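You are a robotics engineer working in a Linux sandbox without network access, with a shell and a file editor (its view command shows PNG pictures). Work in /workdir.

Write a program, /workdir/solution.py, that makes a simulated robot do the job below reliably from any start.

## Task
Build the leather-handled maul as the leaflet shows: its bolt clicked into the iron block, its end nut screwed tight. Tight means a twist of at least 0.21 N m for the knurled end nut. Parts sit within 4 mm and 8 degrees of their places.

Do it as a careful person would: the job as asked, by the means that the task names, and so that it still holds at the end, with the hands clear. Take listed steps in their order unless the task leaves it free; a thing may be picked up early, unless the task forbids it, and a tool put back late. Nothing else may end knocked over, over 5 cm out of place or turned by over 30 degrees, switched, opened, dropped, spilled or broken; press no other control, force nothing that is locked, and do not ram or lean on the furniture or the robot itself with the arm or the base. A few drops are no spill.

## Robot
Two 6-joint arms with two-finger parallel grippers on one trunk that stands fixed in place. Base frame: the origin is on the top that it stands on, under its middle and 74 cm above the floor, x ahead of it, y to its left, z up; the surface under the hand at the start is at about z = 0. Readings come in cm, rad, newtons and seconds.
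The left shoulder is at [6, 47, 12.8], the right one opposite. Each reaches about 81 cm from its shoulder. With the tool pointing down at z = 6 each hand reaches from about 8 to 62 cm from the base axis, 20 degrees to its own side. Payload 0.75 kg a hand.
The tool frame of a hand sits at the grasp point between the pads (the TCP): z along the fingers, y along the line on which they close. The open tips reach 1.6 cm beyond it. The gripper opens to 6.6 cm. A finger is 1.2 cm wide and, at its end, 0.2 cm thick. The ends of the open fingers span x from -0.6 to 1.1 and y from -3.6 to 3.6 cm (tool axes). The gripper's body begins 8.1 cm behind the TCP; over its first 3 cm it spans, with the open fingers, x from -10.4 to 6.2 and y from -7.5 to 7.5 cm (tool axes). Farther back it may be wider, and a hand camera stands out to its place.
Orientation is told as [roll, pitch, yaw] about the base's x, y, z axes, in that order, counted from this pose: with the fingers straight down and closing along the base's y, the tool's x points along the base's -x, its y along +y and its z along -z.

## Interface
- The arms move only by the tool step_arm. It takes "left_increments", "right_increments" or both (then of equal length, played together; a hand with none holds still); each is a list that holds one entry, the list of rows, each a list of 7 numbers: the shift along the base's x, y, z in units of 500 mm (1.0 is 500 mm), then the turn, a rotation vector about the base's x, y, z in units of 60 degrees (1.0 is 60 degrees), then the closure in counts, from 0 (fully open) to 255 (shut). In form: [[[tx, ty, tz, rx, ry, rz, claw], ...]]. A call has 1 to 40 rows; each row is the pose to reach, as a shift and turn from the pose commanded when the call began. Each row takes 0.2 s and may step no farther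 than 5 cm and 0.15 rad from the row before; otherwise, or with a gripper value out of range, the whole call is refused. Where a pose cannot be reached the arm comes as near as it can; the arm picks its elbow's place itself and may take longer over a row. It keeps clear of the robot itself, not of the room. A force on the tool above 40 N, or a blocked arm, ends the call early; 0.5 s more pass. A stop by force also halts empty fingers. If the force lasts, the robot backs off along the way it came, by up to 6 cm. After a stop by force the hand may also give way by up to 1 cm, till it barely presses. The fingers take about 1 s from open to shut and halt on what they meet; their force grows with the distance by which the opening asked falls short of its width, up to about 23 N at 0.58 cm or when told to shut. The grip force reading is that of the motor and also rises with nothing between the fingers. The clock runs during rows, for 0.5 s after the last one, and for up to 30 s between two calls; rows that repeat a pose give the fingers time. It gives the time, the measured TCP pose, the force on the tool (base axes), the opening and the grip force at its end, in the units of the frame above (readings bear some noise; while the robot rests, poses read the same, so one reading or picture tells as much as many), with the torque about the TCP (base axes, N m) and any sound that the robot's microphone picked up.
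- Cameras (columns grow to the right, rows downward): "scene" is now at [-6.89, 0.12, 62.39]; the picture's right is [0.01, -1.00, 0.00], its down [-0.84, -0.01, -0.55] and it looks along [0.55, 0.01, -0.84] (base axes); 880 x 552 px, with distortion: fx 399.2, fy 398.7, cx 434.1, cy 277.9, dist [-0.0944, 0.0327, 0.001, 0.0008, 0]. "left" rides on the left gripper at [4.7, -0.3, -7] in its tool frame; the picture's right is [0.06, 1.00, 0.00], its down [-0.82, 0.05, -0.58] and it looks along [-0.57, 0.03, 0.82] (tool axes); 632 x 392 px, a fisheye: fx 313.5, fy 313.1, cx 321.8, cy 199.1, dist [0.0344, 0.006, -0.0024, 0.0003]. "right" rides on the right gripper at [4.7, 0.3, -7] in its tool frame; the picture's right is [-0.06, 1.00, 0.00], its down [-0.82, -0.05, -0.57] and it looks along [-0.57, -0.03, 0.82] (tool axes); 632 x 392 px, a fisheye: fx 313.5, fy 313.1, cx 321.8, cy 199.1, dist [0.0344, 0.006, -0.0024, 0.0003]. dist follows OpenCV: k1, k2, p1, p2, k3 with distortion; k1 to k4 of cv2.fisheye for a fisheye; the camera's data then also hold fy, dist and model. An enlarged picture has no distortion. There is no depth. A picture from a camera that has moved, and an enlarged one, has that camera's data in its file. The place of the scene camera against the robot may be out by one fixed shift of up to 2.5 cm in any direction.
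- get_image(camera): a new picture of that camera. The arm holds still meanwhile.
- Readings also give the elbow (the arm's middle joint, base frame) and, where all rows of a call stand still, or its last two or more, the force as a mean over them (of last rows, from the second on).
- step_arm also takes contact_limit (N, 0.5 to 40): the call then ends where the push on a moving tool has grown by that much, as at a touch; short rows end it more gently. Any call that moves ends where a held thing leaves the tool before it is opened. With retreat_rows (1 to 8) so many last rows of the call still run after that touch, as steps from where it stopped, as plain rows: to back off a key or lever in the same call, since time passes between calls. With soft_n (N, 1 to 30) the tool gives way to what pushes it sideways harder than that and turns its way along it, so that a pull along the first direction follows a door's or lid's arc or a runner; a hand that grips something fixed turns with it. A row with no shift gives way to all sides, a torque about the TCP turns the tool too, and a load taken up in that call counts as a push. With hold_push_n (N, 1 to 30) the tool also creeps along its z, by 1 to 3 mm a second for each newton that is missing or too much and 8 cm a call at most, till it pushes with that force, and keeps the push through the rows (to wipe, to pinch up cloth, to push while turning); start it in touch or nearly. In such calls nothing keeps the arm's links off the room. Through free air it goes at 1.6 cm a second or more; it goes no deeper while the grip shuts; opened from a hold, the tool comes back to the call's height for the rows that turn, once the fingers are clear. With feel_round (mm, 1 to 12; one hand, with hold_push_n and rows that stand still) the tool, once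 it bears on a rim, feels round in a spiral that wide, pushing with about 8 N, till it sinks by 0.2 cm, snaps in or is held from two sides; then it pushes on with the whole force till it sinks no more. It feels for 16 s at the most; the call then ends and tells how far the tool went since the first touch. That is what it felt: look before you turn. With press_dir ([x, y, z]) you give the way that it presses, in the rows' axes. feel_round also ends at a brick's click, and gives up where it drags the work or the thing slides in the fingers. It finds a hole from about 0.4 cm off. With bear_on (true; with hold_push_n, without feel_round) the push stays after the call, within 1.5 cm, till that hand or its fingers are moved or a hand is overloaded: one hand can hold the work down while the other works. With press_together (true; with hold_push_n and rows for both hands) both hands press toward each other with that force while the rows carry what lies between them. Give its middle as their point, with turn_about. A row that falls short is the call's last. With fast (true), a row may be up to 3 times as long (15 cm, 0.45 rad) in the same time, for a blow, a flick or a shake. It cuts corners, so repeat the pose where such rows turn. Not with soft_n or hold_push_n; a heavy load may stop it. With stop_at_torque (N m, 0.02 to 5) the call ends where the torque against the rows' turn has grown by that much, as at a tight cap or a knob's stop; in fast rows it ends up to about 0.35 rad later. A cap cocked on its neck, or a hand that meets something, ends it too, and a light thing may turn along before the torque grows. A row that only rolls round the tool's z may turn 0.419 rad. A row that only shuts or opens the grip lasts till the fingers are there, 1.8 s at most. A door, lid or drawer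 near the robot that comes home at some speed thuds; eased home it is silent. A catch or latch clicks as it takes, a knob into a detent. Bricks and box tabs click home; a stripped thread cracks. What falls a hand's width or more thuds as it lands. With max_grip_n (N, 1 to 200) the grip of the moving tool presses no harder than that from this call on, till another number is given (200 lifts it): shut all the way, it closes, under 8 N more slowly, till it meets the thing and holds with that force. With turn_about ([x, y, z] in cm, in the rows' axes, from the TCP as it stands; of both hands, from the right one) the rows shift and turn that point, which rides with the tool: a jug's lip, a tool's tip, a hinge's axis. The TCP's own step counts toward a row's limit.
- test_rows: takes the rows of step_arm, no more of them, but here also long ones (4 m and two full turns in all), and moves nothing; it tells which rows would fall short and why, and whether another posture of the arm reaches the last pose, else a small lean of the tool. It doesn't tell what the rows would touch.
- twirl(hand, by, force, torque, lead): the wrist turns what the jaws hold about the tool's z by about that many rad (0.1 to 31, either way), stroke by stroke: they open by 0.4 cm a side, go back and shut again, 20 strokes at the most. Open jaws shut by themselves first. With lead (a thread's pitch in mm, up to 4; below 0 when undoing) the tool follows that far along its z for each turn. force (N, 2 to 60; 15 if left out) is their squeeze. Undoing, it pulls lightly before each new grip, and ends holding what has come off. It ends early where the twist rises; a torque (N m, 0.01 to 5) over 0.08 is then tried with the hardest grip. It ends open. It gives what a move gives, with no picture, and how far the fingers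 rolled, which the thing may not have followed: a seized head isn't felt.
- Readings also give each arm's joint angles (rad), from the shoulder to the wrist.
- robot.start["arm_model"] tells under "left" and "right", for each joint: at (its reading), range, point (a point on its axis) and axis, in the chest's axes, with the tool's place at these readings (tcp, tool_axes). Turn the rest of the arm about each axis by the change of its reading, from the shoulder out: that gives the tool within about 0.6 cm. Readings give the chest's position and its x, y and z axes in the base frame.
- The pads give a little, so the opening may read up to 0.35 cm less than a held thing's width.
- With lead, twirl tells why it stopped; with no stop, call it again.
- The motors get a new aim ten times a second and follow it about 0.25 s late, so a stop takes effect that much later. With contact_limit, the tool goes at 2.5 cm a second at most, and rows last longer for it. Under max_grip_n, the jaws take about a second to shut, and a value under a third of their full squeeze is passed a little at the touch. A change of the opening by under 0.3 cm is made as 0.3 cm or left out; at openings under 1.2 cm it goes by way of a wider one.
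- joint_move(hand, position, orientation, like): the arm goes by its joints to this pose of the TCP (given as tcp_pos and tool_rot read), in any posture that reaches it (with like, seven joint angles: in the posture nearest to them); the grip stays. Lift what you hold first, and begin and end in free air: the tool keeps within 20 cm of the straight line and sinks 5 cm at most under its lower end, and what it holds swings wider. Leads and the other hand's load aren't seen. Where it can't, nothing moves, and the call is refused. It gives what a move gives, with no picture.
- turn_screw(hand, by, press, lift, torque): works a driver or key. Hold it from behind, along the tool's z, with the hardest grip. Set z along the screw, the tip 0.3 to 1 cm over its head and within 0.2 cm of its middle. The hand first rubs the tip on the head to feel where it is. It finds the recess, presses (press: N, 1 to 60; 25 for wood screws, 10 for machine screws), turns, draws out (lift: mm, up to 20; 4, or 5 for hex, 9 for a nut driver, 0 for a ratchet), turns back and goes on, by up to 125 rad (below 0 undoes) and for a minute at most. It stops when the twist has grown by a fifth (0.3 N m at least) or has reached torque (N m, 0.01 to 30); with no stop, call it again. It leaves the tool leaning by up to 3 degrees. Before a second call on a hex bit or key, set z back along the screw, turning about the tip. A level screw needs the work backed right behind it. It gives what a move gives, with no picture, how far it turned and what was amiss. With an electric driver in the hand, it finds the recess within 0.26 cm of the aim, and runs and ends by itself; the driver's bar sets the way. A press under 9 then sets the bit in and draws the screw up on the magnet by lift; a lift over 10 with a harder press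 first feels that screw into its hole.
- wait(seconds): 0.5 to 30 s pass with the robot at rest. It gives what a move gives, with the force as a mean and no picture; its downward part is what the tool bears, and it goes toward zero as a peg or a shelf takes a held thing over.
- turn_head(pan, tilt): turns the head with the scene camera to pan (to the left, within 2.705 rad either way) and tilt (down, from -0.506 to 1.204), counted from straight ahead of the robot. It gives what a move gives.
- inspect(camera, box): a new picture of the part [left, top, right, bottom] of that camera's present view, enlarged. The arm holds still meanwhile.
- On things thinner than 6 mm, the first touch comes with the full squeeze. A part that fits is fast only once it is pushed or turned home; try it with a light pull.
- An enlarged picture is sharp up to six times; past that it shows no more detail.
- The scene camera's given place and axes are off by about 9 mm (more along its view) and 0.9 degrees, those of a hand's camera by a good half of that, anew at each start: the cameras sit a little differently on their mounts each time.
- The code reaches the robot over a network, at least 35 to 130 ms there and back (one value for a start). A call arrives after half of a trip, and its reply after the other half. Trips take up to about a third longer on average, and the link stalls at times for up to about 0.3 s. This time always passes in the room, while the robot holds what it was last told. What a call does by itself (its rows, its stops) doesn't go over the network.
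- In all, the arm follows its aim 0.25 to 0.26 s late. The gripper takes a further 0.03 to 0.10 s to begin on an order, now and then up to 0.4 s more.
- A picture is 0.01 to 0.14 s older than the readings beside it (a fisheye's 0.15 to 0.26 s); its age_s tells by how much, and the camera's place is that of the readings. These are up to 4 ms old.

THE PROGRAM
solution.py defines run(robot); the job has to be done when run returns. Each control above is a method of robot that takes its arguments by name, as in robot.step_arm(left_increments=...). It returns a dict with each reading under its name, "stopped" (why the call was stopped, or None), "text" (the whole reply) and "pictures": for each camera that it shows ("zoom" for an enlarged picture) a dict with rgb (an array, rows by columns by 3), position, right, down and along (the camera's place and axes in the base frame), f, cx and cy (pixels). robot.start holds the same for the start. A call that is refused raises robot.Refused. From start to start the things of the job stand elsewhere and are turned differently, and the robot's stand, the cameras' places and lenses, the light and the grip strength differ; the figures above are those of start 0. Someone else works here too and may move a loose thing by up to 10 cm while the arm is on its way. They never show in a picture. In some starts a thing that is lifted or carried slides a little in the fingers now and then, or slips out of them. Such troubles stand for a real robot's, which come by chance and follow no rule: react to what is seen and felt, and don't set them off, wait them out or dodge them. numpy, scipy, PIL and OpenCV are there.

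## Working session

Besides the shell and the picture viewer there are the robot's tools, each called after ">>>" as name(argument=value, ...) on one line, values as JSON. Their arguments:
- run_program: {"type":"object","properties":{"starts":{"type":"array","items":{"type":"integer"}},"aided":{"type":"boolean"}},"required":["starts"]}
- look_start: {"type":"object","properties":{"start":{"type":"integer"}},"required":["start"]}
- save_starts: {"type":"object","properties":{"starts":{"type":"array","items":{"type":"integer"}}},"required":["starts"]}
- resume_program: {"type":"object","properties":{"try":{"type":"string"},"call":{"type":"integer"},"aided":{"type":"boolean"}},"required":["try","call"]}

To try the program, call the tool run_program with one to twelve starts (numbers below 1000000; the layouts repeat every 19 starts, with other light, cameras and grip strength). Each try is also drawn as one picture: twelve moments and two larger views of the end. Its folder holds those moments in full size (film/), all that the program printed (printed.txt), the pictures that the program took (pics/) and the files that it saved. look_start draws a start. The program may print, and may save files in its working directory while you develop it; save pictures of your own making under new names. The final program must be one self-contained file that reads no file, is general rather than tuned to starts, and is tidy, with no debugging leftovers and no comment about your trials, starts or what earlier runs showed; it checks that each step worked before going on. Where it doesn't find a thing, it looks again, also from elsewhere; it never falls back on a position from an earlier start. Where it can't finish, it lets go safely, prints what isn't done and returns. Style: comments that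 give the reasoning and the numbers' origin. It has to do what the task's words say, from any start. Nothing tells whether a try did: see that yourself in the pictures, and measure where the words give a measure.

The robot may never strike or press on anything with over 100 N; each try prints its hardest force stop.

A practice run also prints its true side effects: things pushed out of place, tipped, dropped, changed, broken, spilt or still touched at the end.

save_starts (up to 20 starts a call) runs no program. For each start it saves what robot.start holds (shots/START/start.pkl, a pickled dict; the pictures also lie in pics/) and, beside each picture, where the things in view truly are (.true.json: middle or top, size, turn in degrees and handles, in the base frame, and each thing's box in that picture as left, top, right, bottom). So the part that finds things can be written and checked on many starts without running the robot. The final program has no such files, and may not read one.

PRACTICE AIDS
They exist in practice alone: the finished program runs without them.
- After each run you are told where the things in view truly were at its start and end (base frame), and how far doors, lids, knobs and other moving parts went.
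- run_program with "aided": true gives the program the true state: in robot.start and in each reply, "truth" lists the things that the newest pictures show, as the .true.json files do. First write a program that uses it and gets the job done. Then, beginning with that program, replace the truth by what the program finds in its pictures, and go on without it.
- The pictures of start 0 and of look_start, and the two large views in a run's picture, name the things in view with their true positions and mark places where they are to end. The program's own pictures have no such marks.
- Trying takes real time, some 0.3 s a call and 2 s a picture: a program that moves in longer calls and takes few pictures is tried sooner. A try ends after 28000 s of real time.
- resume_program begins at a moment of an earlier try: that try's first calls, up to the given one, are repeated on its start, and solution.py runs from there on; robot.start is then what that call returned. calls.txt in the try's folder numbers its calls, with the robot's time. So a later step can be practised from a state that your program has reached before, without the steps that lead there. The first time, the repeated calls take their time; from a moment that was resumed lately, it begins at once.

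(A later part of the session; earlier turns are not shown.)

```bash
cd /workdir && cat src/30_vision.py src/50_parts.py
```

```text
# -------------------------------------------------------------------- vision


def camera_pose(picture):
    return frame(picture['position'], np.array([picture['right'], picture['down'], picture['along']]).T)


class View:
    """A picture with its lens, taken from `pose` (the pose it came with, if none)."""

    def __init__(self, picture, pose=None):
        self.rgb = np.asarray(picture['rgb'])
        self.focal = np.array([picture['f'], picture.get('fy', picture['f'])])
        self.centre = np.array([picture['cx'], picture['cy']])
        self.lens = picture.get('model')
        self.distortion = np.array(picture.get('dist', []), float)
        self.pose = camera_pose(picture) if pose is None else pose
        self.smoothed = {}

    @property
    def eye(self):
        return self.pose[:3, 3]

    def project(self, points):
        local = (np.asarray(points, float) - self.eye) @ self.pose[:3, :3]
        if self.lens == 'fisheye':
            off_axis = np.maximum(np.hypot(local[..., 0], local[..., 1]), 1e-9)
            angle = np.arctan2(off_axis, local[..., 2])
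            bent = angle * np.polyval([*self.distortion[::-1], 1], angle ** 2)
            flat = local[..., :2] * (bent / off_axis)[..., None]
        else:
            flat = local[..., :2] / np.maximum(local[..., 2:], 1e-3)
            if len(self.distortion):
                k1, k2, p1, p2, k3 = self.distortion
                x, y = flat[..., 0], flat[..., 1]
                r2 = np.minimum(x * x + y * y, 4.0)  # the polynomial holds only within the picture
                gain = np.polyval([k3, k2, k1, 1], r2)
                flat = np.stack([x * gain + 2 * p1 * x * y + p2 * (r2 + 2 * x * x),
                                 y * gain + 2 * p2 * x * y + p1 * (r2 + 2 * y * y)], -1)
        return flat * self.focal + self.centre

    def inside(self, pixels, margin=3):
        size = np.array(self.rgb.shape[1::-1])
        return ((pixels > margin) & (pixels < size - 1 - margin)).all(-1)

    def smooth(self, blur):
        """The blurred logarithm of the picture: an edge is as strong in shade as in light."""
        if blur not in self.smoothed:
            self.smoothed[blur] = cv2.GaussianBlur(np.log(self.rgb.astype(np.float32) + 25), (0, 0), blur)
        return self.smoothed[blur]


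def sample(image, pixels):
    """The image at an array of pixel places (rows, columns, 2)."""
    return cv2.remap(image, np.asarray(pixels, np.float32), None, cv2.INTER_LINEAR,
                     borderMode=cv2.BORDER_REPLICATE)


EDGE_STEP = 0.12  # a step in log brightness that counts as half an edge; well above the grain


class Outline:
    """The edges of a shape as a view should show them, a point every few pixels."""

    def __init__(self, view, shape, pose, spacing, solids=()):
        eye = apply(np.linalg.inv(pose), view.eye)
        points, tangents = shape.edges(eye, spacing * np.linalg.norm(eye) / view.focal[0])
        points, tangents = apply(pose, points), tangents @ pose[:3, :3].T
        shown = view.inside(view.project(points)) & ~hidden_by(solids, view.eye, points)
        self.view, self.points = view, points[shown]
        self.pixels = view.project(self.points)
        self.along = unit(view.project(self.points + 1e-3 * tangents[shown]) - self.pixels + 1e-12)
        self.across = self.along[:, ::-1] * (1, -1)

    def sensitivity(self, about):
        """Pixels that each point moves across its edge for a shift and a turn of the shape."""
        shift = np.stack([((self.view.project(self.points + 1e-3 * axis) - self.pixels) * self.across).sum(1)
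                          for axis in np.eye(3)], 1) / 1e-3
        return np.c_[shift, np.cross(self.points - about, shift)]

    def edges_near(self, reach):
        """Offsets (pixels) and strengths (0 to 1) of the picture's edges across each point."""
        blur = 1.0 if reach < 6 else 1.5
        half = int(np.ceil(2 * reach / blur)) + 2
        offsets = np.arange(-half, half + 1) * blur / 2
        line = self.pixels[:, None] + offsets[:, None] * self.across[:, None]
        values = sum(sample(self.view.smooth(blur), line + k * blur * self.along[:, None])
                     for k in (-1.5, 0, 1.5)) / 3
        slope = 2.5 * np.linalg.norm(values[:, 2:] - values[:, :-2], axis=2)  # 2.5: a step's peak = its height
        before, here, after = slope[:, :-2], slope[:, 1:-1], slope[:, 2:]
        vertex = np.clip(0.5 * (before - after) / np.minimum(before - 2 * here + after, -1e-9), -0.5, 0.5)
        peak = (here > before) & (here >= after)
        return offsets[2:-2] + vertex * blur / 2, peak * here ** 2 / (here ** 2 + EDGE_STEP ** 2)


def edge_tensor(view, blur):
    """Squares and product of the picture's slopes along its rows and columns."""
    gx, gy = (cv2.Sobel(view.smooth(blur), cv2.CV_32F, *order, scale=2.5 * blur / 8) for order in ((1, 0), (0, 1)))
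    return np.dstack([(gx * gx).sum(2), (gx * gy).sum(2), (gy * gy).sum(2)])


def agreement(tensor, across):
    """0 to 1: how clearly there is an edge, and one that runs the expected way."""
    right = (tensor[..., 0] * across[..., 0] ** 2 + 2 * tensor[..., 1] * across[..., 0] * across[..., 1]
             + tensor[..., 2] * across[..., 1] ** 2)
    wrong = tensor[..., 0] + tensor[..., 2] - right
    return right / (right + 6 * wrong + EDGE_STEP ** 2)


def search(view, shape, pose, reach, depth=0.0, solids=(), count=3):
    """The few best matches for the pose, shifted by up to `reach` across the sight and `depth` along it."""
    outline = Outline(view, shape, pose, 9, solids)
    if len(outline.points) < 8:
        return [pose]
    sight = outline.points.mean(0) - view.eye
    distance = np.linalg.norm(sight)
    right = unit(np.cross(view.pose[:3, 1], sight))
    plane = np.array([right, np.cross(sight, right) / distance])
    pixel = distance / view.focal[0]
    blur = max(2.0, round(reach / pixel / 30, 1))  # a wide search goes in coarser steps
    steps = np.arange(-reach, reach + 1e-6, 0.9 * blur * pixel)
    grid = np.stack(np.meshgrid(steps, steps), -1).reshape(-1, 2)
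    grid = grid[np.hypot(*grid.T) <= reach] @ plane
    spread = np.sqrt(outline.pixels.var(0).sum())
    layers = min(10, int(depth / distance * spread / blur))  # from one to the next the outline grows by the blur
    tensor, thin = edge_tensor(view, blur), slice(None, None, len(outline.points) // 100 + 1)
    shifts, scores = [], []
    for farther in np.arange(-layers, layers + 1) * depth / max(layers, 1):
        shifts.append(grid + (grid + sight) * farther / distance)
        pixels = view.project(outline.points[thin] + shifts[-1][:, None])
        scores.append((agreement(sample(tensor, pixels), outline.across[thin]) * view.inside(pixels)).mean(1))
    shifts, scores, across = np.vstack(shifts), np.concatenate(scores), np.tile(grid, (len(scores), 1))
    poses, best = [], scores.max()
    while len(poses) < count and scores.max() > 0.6 * best:
        poses.append(moved(pose, shifts[scores.argmax()]))
        scores[np.linalg.norm(across - across[scores.argmax()], axis=1) < 3 * blur * pixel] = -1
    return poses or [pose]


class Fit:
    """The pose at which a shape's edges lie on the picture's.

    `slack` is how far the given pose may be out (a shift and a turn: six
    numbers, or a covariance). `support` is the share of the edges that the
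    picture bears out, `covariance` what remains uncertain.
    """

    def __init__(self, view, shape, pose, slack, solids=(), reaches=(8, 4, 2.5)):
        prior = np.linalg.inv(np.diag(np.square(slack)) if np.ndim(slack) == 1 else slack)
        self.pose, self.support, self.covariance = pose, 0.0, np.linalg.inv(prior)
        for reach in reaches:
            outline = Outline(view, shape, self.pose, 4, solids)
            if len(outline.points) < 8:
                self.support = 0.0
                return
            offsets, strengths = outline.edges_near(reach)
            sensitivity = outline.sensitivity(self.pose[:3, 3])
            pull, step = prior @ difference(self.pose, pose), np.zeros(6)
            for width in np.repeat([reach / 2.5, reach / 3.5], 4):
                # Each point leans on the edges near it; one with none near counts for nothing.
                weights = strengths * np.exp(-0.5 * ((offsets - (sensitivity @ step)[:, None]) / width) ** 2)
                total = weights.sum(1)
                target = (weights * offsets).sum(1) / (total + 1e-9)
                weighted = sensitivity.T * total / (total + 0.25) / (6 * width ** 2)  # 6: neighbours err together
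                information = weighted @ sensitivity + prior
                step = np.linalg.solve(information, weighted @ target + pull)
            left = offsets - (sensitivity @ step)[:, None]
            self.support = (strengths * np.exp(-0.5 * (left / max(width, 1.0)) ** 2)).max(1).mean()
            self.pose, self.covariance = moved(self.pose, step[:3], step[3:]), np.linalg.inv(information)


def find(view, shape, pose, slack, reach, depth=0.0, solids=(), reaches=(8, 4, 2.5)):
    """The best fit from a search round the pose."""
    return max((Fit(view, shape, start, slack, solids, reaches)
                for start in search(view, shape, pose, reach, depth, solids)), key=lambda fit: fit.support)


# --------------------------------------------------------------------- parts
# Sizes as measured in enlarged pictures; each frame sits in the middle of the underside.

TRAY_FLOOR = 0.4
TRAY_RIM = 1.7
BOSS_TOP, SOCKET_FLOOR = 3.5, 2.2
BOLT_LENGTH, BOLT_RADIUS, HEAD_HEIGHT = 20.5, 0.5, 1.3
BOLT_TOP = SOCKET_FLOOR + BOLT_LENGTH


def disc(radius, bottom, top):
    return Turned([(0, bottom), (radius, bottom), (radius, top), (0, top)])


def shaft(bottom, top=BOLT_LENGTH):
    """The bolt between two heights. Its last 2.7 cm are threaded, which makes it a little thinner."""
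    thread = BOLT_LENGTH - 2.7
    profile = [(BOLT_RADIUS, z) for z in (bottom, min(top, thread)) if bottom < thread]
    if top > thread:
        profile += [(0.46, max(bottom, thread)), (0.46, top - 0.2), (0.48, top - 0.12), (0.38, top), (0, top)]
    return Turned(profile)


IRON = Turned([(0, 0), (5.9, 0), (6.2, 0.3), (6.2, 1.9), (5.9, SOCKET_FLOOR), (0, SOCKET_FLOOR)])
BOSS = disc(1.8, SOCKET_FLOOR, BOSS_TOP)
SOCKET_FLATS = 1.76
HEAD = Prism(1.7, HEAD_HEIGHT)
CUP = Turned([(0, 0), (1.4, 0), (1.4, 1.3), (1.1, 1.3), (1.1, 1.29)])


class Kind:
    """A kind of part: its shape, and how a hand takes it.

    `hold` is the height of the fingertips' lowest corner over its underside.
    `tilts` are the leans of the hand (degrees), the best first. The bolt has
    to pass in front of the hand: it meets the hand's housing 13 cm above the
    part at 45 degrees, and clears it from 55 on.
    """

    def __init__(self, name, shape, hold, tilts, radius=None, height=None):
        self.name, self.shape, self.hold, self.tilts = name, shape, hold, np.radians(tilts)
        self.radius = shape.radius if radius is None else radius
        self.height = shape.height if height is None else height

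    def grasp(self, pose, heading, tilt):
        """The tool's pose for taking the part that stands at `pose`.

        The jaws close in toward their tips, so they touch a little beyond
        the part's axis; that is where the tips' corner goes.
        """
        axes = hand_axes(heading, tilt)
        ahead = (0.1 + 0.07 * self.radius) * np.array([np.cos(heading), np.sin(heading), 0])
        return frame(pose[:3, 3] + ahead + self.hold * UP - axes @ TIP_CORNER, axes)


RING = tube(1.7, 1.6, 0.04, grooves=(0.4, 0.8, 1.2))
BLOCK = Kind('iron block', Group(IRON, BOSS), 0, [], 6.2, BOSS_TOP)
BOLT = Kind('bolt', Group(CUP, shaft(HEAD_HEIGHT, 6)), 2.3, [55], BOLT_RADIUS, BOLT_LENGTH)
PLATE = Kind('end plate', tube(2.6, 0.9, 0.1), 0.15, [47])
CORE = Kind('core weight', tube(1.55, 5.4, 0.2), 2.0, [55])
NYLON = Kind('nylon head', tube(2.8, 5.6, 0.2, bore=1.6), 2.0, [55])
FERRULE = Kind('ferrule', bored([(2.2, 0), (2.2, 0.6), (1.7, 1.5)]), 0.12, [45, 38])
TAN, BLACK, RED = (Kind(colour + ' ring', RING, 0.35, [45, 38]) for colour in ('tan', 'black', 'red'))
POMMEL = Kind('pommel', bored([(1.7, 0), (2, 0.4), (2, 1.2), (1.9, 1.3)]), 0.35, [45, 38, 30])
NUT = Kind('end nut', Turned([(0, 0), (1.45, 0), (1.45, 1.6), (1.15, 1.9), (0, 1.9)]), 0.4, [45, 38])

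# The leaflet's steps 3 to 13, from the block up.
STACK = [PLATE, CORE, NYLON, PLATE, FERRULE, TAN, BLACK, RED, BLACK, TAN, POMMEL]


class Thing:
    """A part where it was last seen."""

    def __init__(self, kind, pose):
        self.kind, self.pose = kind, pose
        self.floor = pose[2, 3]  # the height of what it stands on

    @property
    def place(self):
        return self.pose[:3, 3]

    def points(self):
        """Corners of a box round its lowest 6 cm, to aim a camera at."""
        r, h = max(self.kind.radius, 1.4), min(self.kind.height, 6)
        return apply(self.pose, [(x, y, z) for x, y in ((r, 0), (0, r), (-r, 0), (0, -r)) for z in (0, h)])
```

```bash
cd /workdir && cat src/40_arm.py src/60_room.py
```

```text
# ---------------------------------------------------------------------- arms

JOINTS = [0, 1, 3, 4, 5, 6]  # the third of the seven readings is no joint
FULL_OPENING = 6.6
# Friction leaves each joint this far behind its command (rad), as read after moves both ways.
FRICTION_LAG = np.array([2.5, 11.0, 8.0, 3.0, 2.5, 3.0]) * 1e-3
STIFFNESS = np.array([130.0, 265, 227, 65, 140, 15])  # N m/rad: the force readings against the joints' give
SAG = 0.3e-3  # rad by which a joint sinks for each cm that the hand's weight stands out from it
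FINGER_END = np.array([0.4, 0.0, 1.575])  # midway between the fingertips, tool axes
TIP_CORNER = np.array([0.887, 0.0, 1.575])  # the tips' corner on the camera's side: the lowest of a leaning hand


def finger_corner(opening, side, back, camera_side, outer):
    """A point on a finger's long edge, `back` from its tip; the tapers are measured in pictures."""
    x = TIP_CORNER[0] + 0.204 * back if camera_side else -0.088 - 0.362 * back
    y = opening / 2 + (0.205 + 0.42 * back if outer else 0.1 * back)
    return x, side * y, TIP_CORNER[2] - back


def finger_corners(opening, side, backs):
    return np.array([finger_corner(opening, side, back, camera_side, outer)
                     for back in backs for camera_side in (0, 1) for outer in (0, 1)])


def finger_edges(opening):
    """The three edges of each finger that the hand's camera sees against the room."""
    ends = (((0, 0, 0), (4.5, 0, 0)), ((0, 0, 0), (0, 1, 0)), ((0, 1, 1), (4, 1, 1)))
    return Lines([[finger_corner(opening, side, *end) for end in pair] for side in (1, -1) for pair in ends])


def hand_balls(opening):
    """Balls (x, y, z, radius) that fill the hand: fingers, rail, camera, housing and wrist."""
    fingers = np.vstack([finger_corners(opening, side, (0, 1.5, 3, 5, 7)) for side in (1, -1)])
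    rail = [(x, y, -8.5, 1.7) for x in (-1.2, 1.2) for y in (-6.2, -3.1, 0, 3.1, 6.2)]
    body = [(4.95, 0, -8.3, 1.35), (-9.2, 0, -10.9, 3.0), (-4.5, 0, -10.5, 2.0),
            (0, 0, -13, 3.2), (0, 0, -17, 3.2), (0, 0, -20, 3.8)]
    return np.vstack([np.c_[fingers, np.zeros(len(fingers))], rail, body])


class Arm:
    """One arm: where its hand truly is, and how to bring it somewhere.

    The joint readings are off by constant angles, `offsets`; poses given to
    or by an arm are true ones, joint angles are those that it reads.
    """

    def __init__(self, robot, side, arms):
        self.robot, self.side, self.arms = robot, side, arms
        start = robot.start
        model = start['arm_model'][side]
        chest = frame(start['chest position'], np.array(start['chest axes']).T)
        self.axes = unit(np.array(model['axis'])[JOINTS]) @ chest[:3, :3].T
        self.points = apply(chest, np.array(model['point'])[JOINTS])
        self.shoulder = self.points[1]
        self.twists = np.zeros((6, 4, 4))
        self.twists[:, :3, :3] = [np.cross(np.eye(3), axis) for axis in self.axes]
        self.twists[:, :3, 3] = np.cross(self.points, self.axes)
        self.home = np.array(model['at'])[JOINTS]
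        self.home_pose = chest @ frame(model['tcp'], np.array(model['tool_axes']).T)
        self.limits = np.array(model['range'])[JOINTS].T + [[0.12], [-0.12]]
        self.offsets = np.zeros(6)
        self.read(start)
        self.command = self.joints.copy()
        self.bias = np.zeros(6)  # where the joints rest against their command, friction and sag apart
        self.lag = FRICTION_LAG
        self.anchored = False
        self.claw, self.push = 0.0, 0.0
        self.load = np.empty((0, 4))  # balls that fill what the hand holds, tool axes
        self.wide = View(start['pictures'][side])
        read_axes = Rotation.from_euler('xyz', start[side + '_tool_rot']).as_matrix() @ FINGERS_DOWN
        self.mount = np.linalg.inv(frame(start[side + '_tcp_pos'], read_axes)) @ self.wide.pose

    def read(self, reply):
        self.joints = np.array(reply[self.side + '_joint angles'])[JOINTS]
        self.opening = reply[self.side + '_finger_gap']
        self.force = np.array(reply[self.side + '_wrist_force'])
        self.torque = np.array(reply[self.side + '_ft_torque'])

    # -- kinematics

    def links(self, angles):
        """How each link has moved from its home pose, for one or many sets of true angles."""
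        change = (angles - self.home)[..., None, None]
        links = np.eye(4) + np.sin(change) * self.twists + (1 - np.cos(change)) * (self.twists @ self.twists)
        for j in range(1, 6):
            links[..., j, :, :] = links[..., j - 1, :, :] @ links[..., j, :, :]
        return links

    def pose_at(self, joints):
        return self.links(joints + self.offsets)[..., 5, :, :] @ self.home_pose

    @property
    def pose(self):
        return self.pose_at(self.joints)

    def jacobian(self, joints, point):
        links = self.links(joints + self.offsets)
        axes = np.einsum('jab,jb->ja', links[:, :3, :3], self.axes)
        points = np.einsum('jab,jb->ja', links[:, :3, :3], self.points) + links[:, :3, 3]
        return np.vstack([np.cross(axes, point - points).T, axes.T])

    def bearing(self, place):
        return np.arctan2(place[1] - self.shoulder[1], place[0] - self.shoulder[0])

    def solve(self, pose, near=None):
        """Joint readings for a pose, or None. The wrist always bends the same way, and never
        by under 0.2 rad: when it is straight, a small move swings two joints round."""
        joints = np.array(self.home if near is None else near, float)
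        weight = np.array([1, 1, 1, 20, 20, 20.0])  # a turn counts by the hand's length
        for _ in range(80):
            here = self.pose_at(joints)
            error = weight * difference(here, pose)
            if np.abs(error).max() < 2e-3:
                break
            jacobian = weight[:, None] * self.jacobian(joints, here[:3, 3])
            step = np.linalg.solve(jacobian.T @ jacobian + 0.3 * np.eye(6), jacobian.T @ error)
            joints += step * min(1, 0.4 / np.abs(step).max())
        else:
            return None
        if joints[4] < 0:
            joints[3:] = (joints + self.offsets)[3:] * (1, -1, 1) + (np.pi, 0, np.pi) - self.offsets[3:]
        joints = wrap(joints)
        inside = (joints > self.limits[0]).all() and (joints < self.limits[1]).all()
        return joints if inside and joints[4] > 0.2 and joints[2] < 2.8 else None

    def line(self, end, start=None, about=None):
        """Joint readings along a straight move of the TCP, or of a point that rides with it."""
        path = [self.joints if start is None else start]
        begin = self.pose_at(path[0])
        about = begin[:3, 3] if about is None else about
        turn = difference(begin, end)[3:]
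        shift = apply(end @ np.linalg.inv(begin), about) - about
        count = int(max(np.linalg.norm(shift) / 1.5, np.linalg.norm(turn) / 0.06)) + 1
        for share in np.arange(1, count + 1) / count:
            joints = self.solve(moved(begin, share * shift, share * turn, about), path[-1])
            if joints is None or np.abs(joints - path[-1]).max() > 0.5:
                return None
            path.append(joints)

    def balls(self, joints, opening=None):
        """Balls that fill the forearm, the hand and its load, for many sets of joint readings."""
        links = self.links(np.atleast_2d(joints) + self.offsets)
        forearm = np.linspace(self.points[2], self.points[4], 7)[:-1]
        hand = np.vstack([hand_balls(self.opening if opening is None else opening), self.load])
        groups = (links[:, 2], forearm), (links[:, 5], apply(self.home_pose, hand[:, :3]))
        centres = np.concatenate([np.einsum('nab,kb->nka', link[:, :3, :3], points) + link[:, None, :3, 3]
                                  for link, points in groups], 1)
        return centres, np.r_[np.full(len(forearm), 4.0), hand[:, 3]]

    def fingers(self, margin):
        """The fingers as solids that hide things from a camera."""
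        return [(apply(self.pose, finger_corners(self.opening, side, (0, 7))), margin) for side in (1, -1)]

    # -- motion

    def follow(self, path, speed=3.0, opening=None, touching=False, push=0.0, **options):
        """Runs along joint readings at `speed` cm a row, easing in and out; gives the reply.

        Each joint is commanded its friction lag beyond where it is to go, so
        that it gets there. What then remains is taken as the arm's sag, unless
        the hand is `touching` something.
        """
        if opening is not None:
            self.claw = float(np.clip(255 * (1 - opening / FULL_OPENING), 0, 255))
        poses = self.pose_at(path)
        steps = np.array([difference(a, b) for a, b in zip(poses, poses[1:])])
        # A row's limits are 5 cm and 0.15 rad; 1.3 is the peak speed of the easing over the mean.
        cost = np.max([np.linalg.norm(steps[:, :3], axis=1) / speed, np.linalg.norm(steps[:, 3:], axis=1) / 0.11,
                       np.abs(np.diff(path, axis=0)).max(1) / 0.16], axis=0)
        marks = np.r_[0, np.cumsum(cost + 1e-9)]
        time = np.linspace(0, 1, int(1.3 * marks[-1]) + 2)[1:]
        eased = (time - 0.3 * np.sin(2 * np.pi * time) / (2 * np.pi)) * marks[-1]
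        aims = np.array([np.interp(eased, marks, column) for column in path.T]).T
        # A command that merely lies lower would also push sideways; this one pushes straight down.
        give = -self.jacobian(path[-1], apply(poses[-1], FINGER_END))[2] / 100 / STIFFNESS
        sags = [self.sag(path[0]), self.sag(path[-1])]
        place, way, commands = self.joints, np.zeros(6), [self.command - self.push * give]
        for aim, share in zip(aims, eased / marks[-1]):
            moves = np.abs(aim - place) > 3e-4
            way, place = np.where(moves, np.sign(aim - place), way), np.where(moves, aim, place)
            middle = place - self.bias - (1 - share) * sags[0] - share * sags[1]
            kept = np.clip(commands[-1], middle - self.lag, middle + self.lag)
            commands.append(np.where(moves, middle + way * self.lag, kept))
        commands = commands[1:] + commands[-1:] * 2  # two rows at rest, for the arm to arrive
        pushes = np.interp(np.arange(len(commands)), [-1, 2], [self.push, push])
        commands, self.push = list(commands + np.outer(pushes, give)), push
        for first in range(0, len(commands), 40):
            reply = self.send(commands[first:first + 40], **options)
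            if reply['stopped']:
                return reply
        note('    moved', self.side[0], 'miss', (self.joints - path[-1]) * 1e3, 'way', way, difference(poses[-1], self.pose)[:3], 'F', self.force)
        if not touching:
            # A fast move ends anywhere in the friction's play, so it teaches less.
            miss = (self.joints - path[-1]) * np.abs(way) * (0.5 if speed < 2 else 0.2)
            self.bias = self.bias + miss
            self.lag = np.clip(self.lag - 0.4 * way * miss, 0.6 * FRICTION_LAG, 1.7 * FRICTION_LAG)
        return reply

    def sag(self, joints):
        return -SAG * self.jacobian(joints, apply(self.pose_at(joints), (-1.5, 0, -11.5)))[2]

    def anchor(self):
        """Makes the command known. Rows count from it, and at the start or after a stop it can only
        be guessed; joint_move sets it outright. Needs free air."""
        command = self.joints - self.sag(self.joints)
        pose = self.pose_at(command - self.offsets)
        angles = Rotation.from_matrix(pose[:3, :3] @ FINGERS_DOWN).as_euler('xyz')
        try:
            reply = self.robot.joint_move(hand=self.side, position=pose[:3, 3].tolist(), orientation=angles.tolist(),
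                                          like=np.insert(command, 2, 0).tolist())
        except self.robot.Refused:
            return
        self.command, self.bias, self.anchored = command, np.zeros(6), True
        self.note(reply)

    def send(self, commands, **options):
        poses = self.pose_at(np.array([self.command, *commands]) - self.offsets)  # as the robot reckons them
        units = np.repeat([50.0, np.radians(60)], 3)
        rows = [[*map(float, difference(poses[0], pose) / units), self.claw] for pose in poses[1:]]
        reply = self.robot.step_arm(**{self.side + '_increments': [rows]}, **options)
        self.command = commands[-1]
        self.note(reply)
        return reply

    def note(self, reply):
        """Takes a reply's readings. A call that stopped leaves the command about where the arm rests."""
        for arm in self.arms.values():
            arm.read(reply)
        if reply['stopped']:
            self.command, self.anchored, self.push = self.joints - self.bias - self.sag(self.joints), False, 0.0

    def grip(self, opening):
        self.claw = float(np.clip(255 * (1 - opening / FULL_OPENING), 0, 255))
        return self.send([self.command] * 2)

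    # -- the hand's camera

    def look(self, points, margin):
        """An enlarged view of the points and `margin` cm around them; None if they are out of sight."""
        self.wide.pose = self.pose @ self.mount
        pixels = self.wide.project(points)
        size = np.array(self.wide.rgb.shape[1::-1])
        if not self.wide.inside(pixels.mean(0), -20):
            return None
        pad = margin * self.wide.focal[0] / np.linalg.norm(np.mean(points, 0) - self.wide.eye)
        low, high = np.maximum(pixels.min(0) - pad, 0), np.minimum(pixels.max(0) + pad, size)
        half = np.clip((high - low).max() / 2, size[0] / 12, size[1] / 2 - 1)  # sharp up to six times
        middle = np.clip((low + high) / 2, half, size - half)
        box = [int(v) for v in (*(middle - half), *(middle + half))]
        return View(self.robot.inspect(camera=self.side, box=box)['pictures']['zoom'], self.wide.pose)

    def find_mount(self, picture):
        """Places the camera on the hand by the fingers in its picture; tells whether they were found."""
        fit = find(View(picture, self.mount), finger_edges(self.opening), np.eye(4),
                   [0.4] * 3 + [0.008] * 3, reach=1.4, depth=2.5, reaches=(10, 6, 4, 2.5))
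        if fit.support > 0.7:
            self.mount = np.linalg.inv(fit.pose) @ self.mount
        return fit.support > 0.7


# ------------------------------------------------------- calibration and paths


class Calibration:
    """Finds the joints' offsets and the cameras' turn from looks at standing parts.

    Every part stands upright at a known height, and the block stays in one
    place; the offsets are those with which all looks agree on that.
    """

    def __init__(self, arms):
        self.arms = list(arms.values())
        self.looks = []
        self.turns = np.zeros((2, 3))  # of each camera about the fingertips, which fixed its place

    def add(self, arm, fit, height, block=False):
        seen = np.linalg.inv(arm.pose @ arm.mount) @ fit.pose
        # 1 mm and 0.3 degrees: what constant offsets leave unexplained.
        noise = fit.covariance[:5, :5] + np.diag([0.1, 0.1, 0.1, 0.005, 0.005]) ** 2
        self.looks.append((self.arms.index(arm), arm.joints, seen, noise, height, block))
        for _ in range(3):
            self.improve()
        fit.pose = arm.pose @ arm.mount @ seen

    def improve(self):
        """One Gauss-Newton step for 2 x 6 offsets, 2 x 3 camera turns and the block's x and y."""
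        spread = np.r_[np.full(12, 0.04), np.full(6, 0.008), 100, 100]
        information = np.diag(spread ** -2.0)
        gradient = -information @ np.r_[self.arms[0].offsets, self.arms[1].offsets, self.turns.ravel(), 0, 0]
        poses = [self.arms[i].pose_at(joints) @ self.arms[i].mount @ seen for i, joints, seen, *_ in self.looks]
        blocks = [pose[:2, 3] for pose, look in zip(poses, self.looks) if look[-1]]
        middle = np.median(blocks, 0) if blocks else np.zeros(2)
        for pose, (i, joints, _, noise, height, block) in zip(poses, self.looks):
            arm, tool = self.arms[i], self.arms[i].pose_at(joints)
            error = np.r_[pose[:3, 3] - (*middle, height), np.cross(UP, pose[:3, 2])[:2]]
            jacobian = np.zeros((5, 20))
            jacobian[:, 6 * i:6 * i + 6] = arm.jacobian(joints, pose[:3, 3])[:5]
            lever = np.cross(tool[:3, :3].T, pose[:3, 3] - apply(tool, FINGER_END)).T
            jacobian[:, 12 + 3 * i:15 + 3 * i] = np.vstack([lever, tool[:2, :3]])
            jacobian[:2, 18:] = -np.eye(2)
            rows = slice(0 if block else 2, 5)
            weight = np.linalg.inv(noise[rows, rows])
            weight /= 1 + error[rows] @ weight @ error[rows] / 25  # a look that is far out counts less
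            information += jacobian[rows].T @ weight @ jacobian[rows]
            gradient -= jacobian[rows].T @ weight @ error[rows]
        step = np.linalg.solve(information, gradient)
        for i, arm in enumerate(self.arms):
            turn = step[12 + 3 * i:15 + 3 * i]
            arm.offsets = arm.offsets + step[6 * i:6 * i + 6]
            arm.mount = moved(arm.mount, turn=turn, about=FINGER_END)
            self.turns[i] += turn


class Room:
    """What stands about, and the ways past it."""

    def __init__(self, arms):
        self.arms = arms
        self.things = []
        self.random = np.random.default_rng(0)

    def pillars(self, without=()):
        """Upright cylinders (x, y, radius, top): the things, the head's pole and the arms' feet."""
        pillars = [(*thing.place[:2], thing.kind.radius, thing.place[2] + thing.kind.height)
                   for thing in self.things if thing not in without]
        for arm in self.arms.values():
            pillars += [(*arm.shoulder[:2], 10.5, 3), (*arm.shoulder[:2], 6.5, 16)]
        return np.array(pillars + [(0, 0, 4, 70)])

    def clearance(self, arm, path, opening=None, without=(), floor=TRAY_RIM):
        """The least room round the arm, in cm, at each point of a path."""
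        centres, radii = arm.balls(path, opening)
        pillars = self.pillars(without)
        beside = np.linalg.norm(centres[:, :, None, :2] - pillars[:, :2], axis=3) - pillars[:, 2]
        above = centres[:, :, None, 2] - pillars[:, 3]
        room = np.hypot(np.maximum(beside, 0), np.maximum(above, 0)) + np.minimum(np.maximum(beside, above), 0)
        room = np.minimum(room.min(2), centres[..., 2] - floor)
        if self.things:
            # The leaflet stands behind the farthest thing and leans back from it.
            edge = max(thing.place[0] + thing.kind.radius for thing in self.things) + 2.5
            room = np.minimum(room, edge + 0.3 * centres[..., 2] - centres[..., 0])
        for other in self.arms.values():
            if other is not arm:
                others, sizes = other.balls(other.joints)
                others, sizes = others[0, sizes > 0], sizes[sizes > 0]
                room = np.minimum(room, (np.linalg.norm(centres[:, :, None] - others, axis=3) - sizes).min(2))
        elbows = apply_each(arm.links(np.atleast_2d(path) + arm.offsets)[:, 1], arm.points[2])
        upper_arm = arm.shoulder + np.linspace(0.15, 0.75, 4)[:, None] * (elbows - arm.shoulder)[:, None]
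        own = np.linalg.norm(centres[:, 6:, None] - upper_arm[:, None], axis=3).min(2) - 4.5
        room[:, 6:] = np.minimum(room[:, 6:], own)
        return (room - radii).min(1)

    def route(self, arm, goal, margin=3.0):
        """A path of joint readings to `goal` that keeps the margin, but for where it starts and ends."""
        start = arm.joints
        ends = self.clearance(arm, np.array([start, goal]))

        def through(*stops):
            return np.vstack([np.linspace(a, b, int(np.abs(b - a).max() / 0.04) + 2)[1:]
                              for a, b in zip(stops, stops[1:])])

        def shortfall(path):
            places = arm.pose_at(np.vstack([start, path]))[:, :3, 3]
            gone = np.cumsum(np.linalg.norm(np.diff(places, axis=0), axis=1))
            wanted = np.minimum(margin, np.minimum(ends[0] + 0.15 * gone, ends[1] + 0.15 * (gone[-1] - gone)) - 0.3)
            return (wanted - self.clearance(arm, path)).max()

        def raised(joints, by):
            higher = arm.solve(moved(arm.pose_at(joints), by * UP), joints)
            return joints if higher is None or np.abs(higher - joints).max() > 2 else higher

        heights = arm.pose_at(np.array([start, goal]))[:, 2, 3]
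        plans = [(start, goal)] + [(start, raised(start, max(0, top - heights[0])),
                                    raised(goal, max(0, top - heights[1])), goal) for top in (12, 18, 24, 30, 35)]
        for size in np.linspace(0.15, 0.7, 60):  # failing those, by way of a posture picked at random
            _, up, down, _ = plans[self.random.integers(1, 6)]
            via = np.clip((up + down) / 2 + self.random.normal(0, size, 6), *arm.limits)
            via[4] = max(via[4], 0.3)
            plans.append((start, up, via, down, goal))
        for plan in plans:
            path = through(*plan)
            if shortfall(path) <= 0:
                return np.vstack([start, path])
        return self.route(arm, goal, margin / 2) if margin > 1 else None
```

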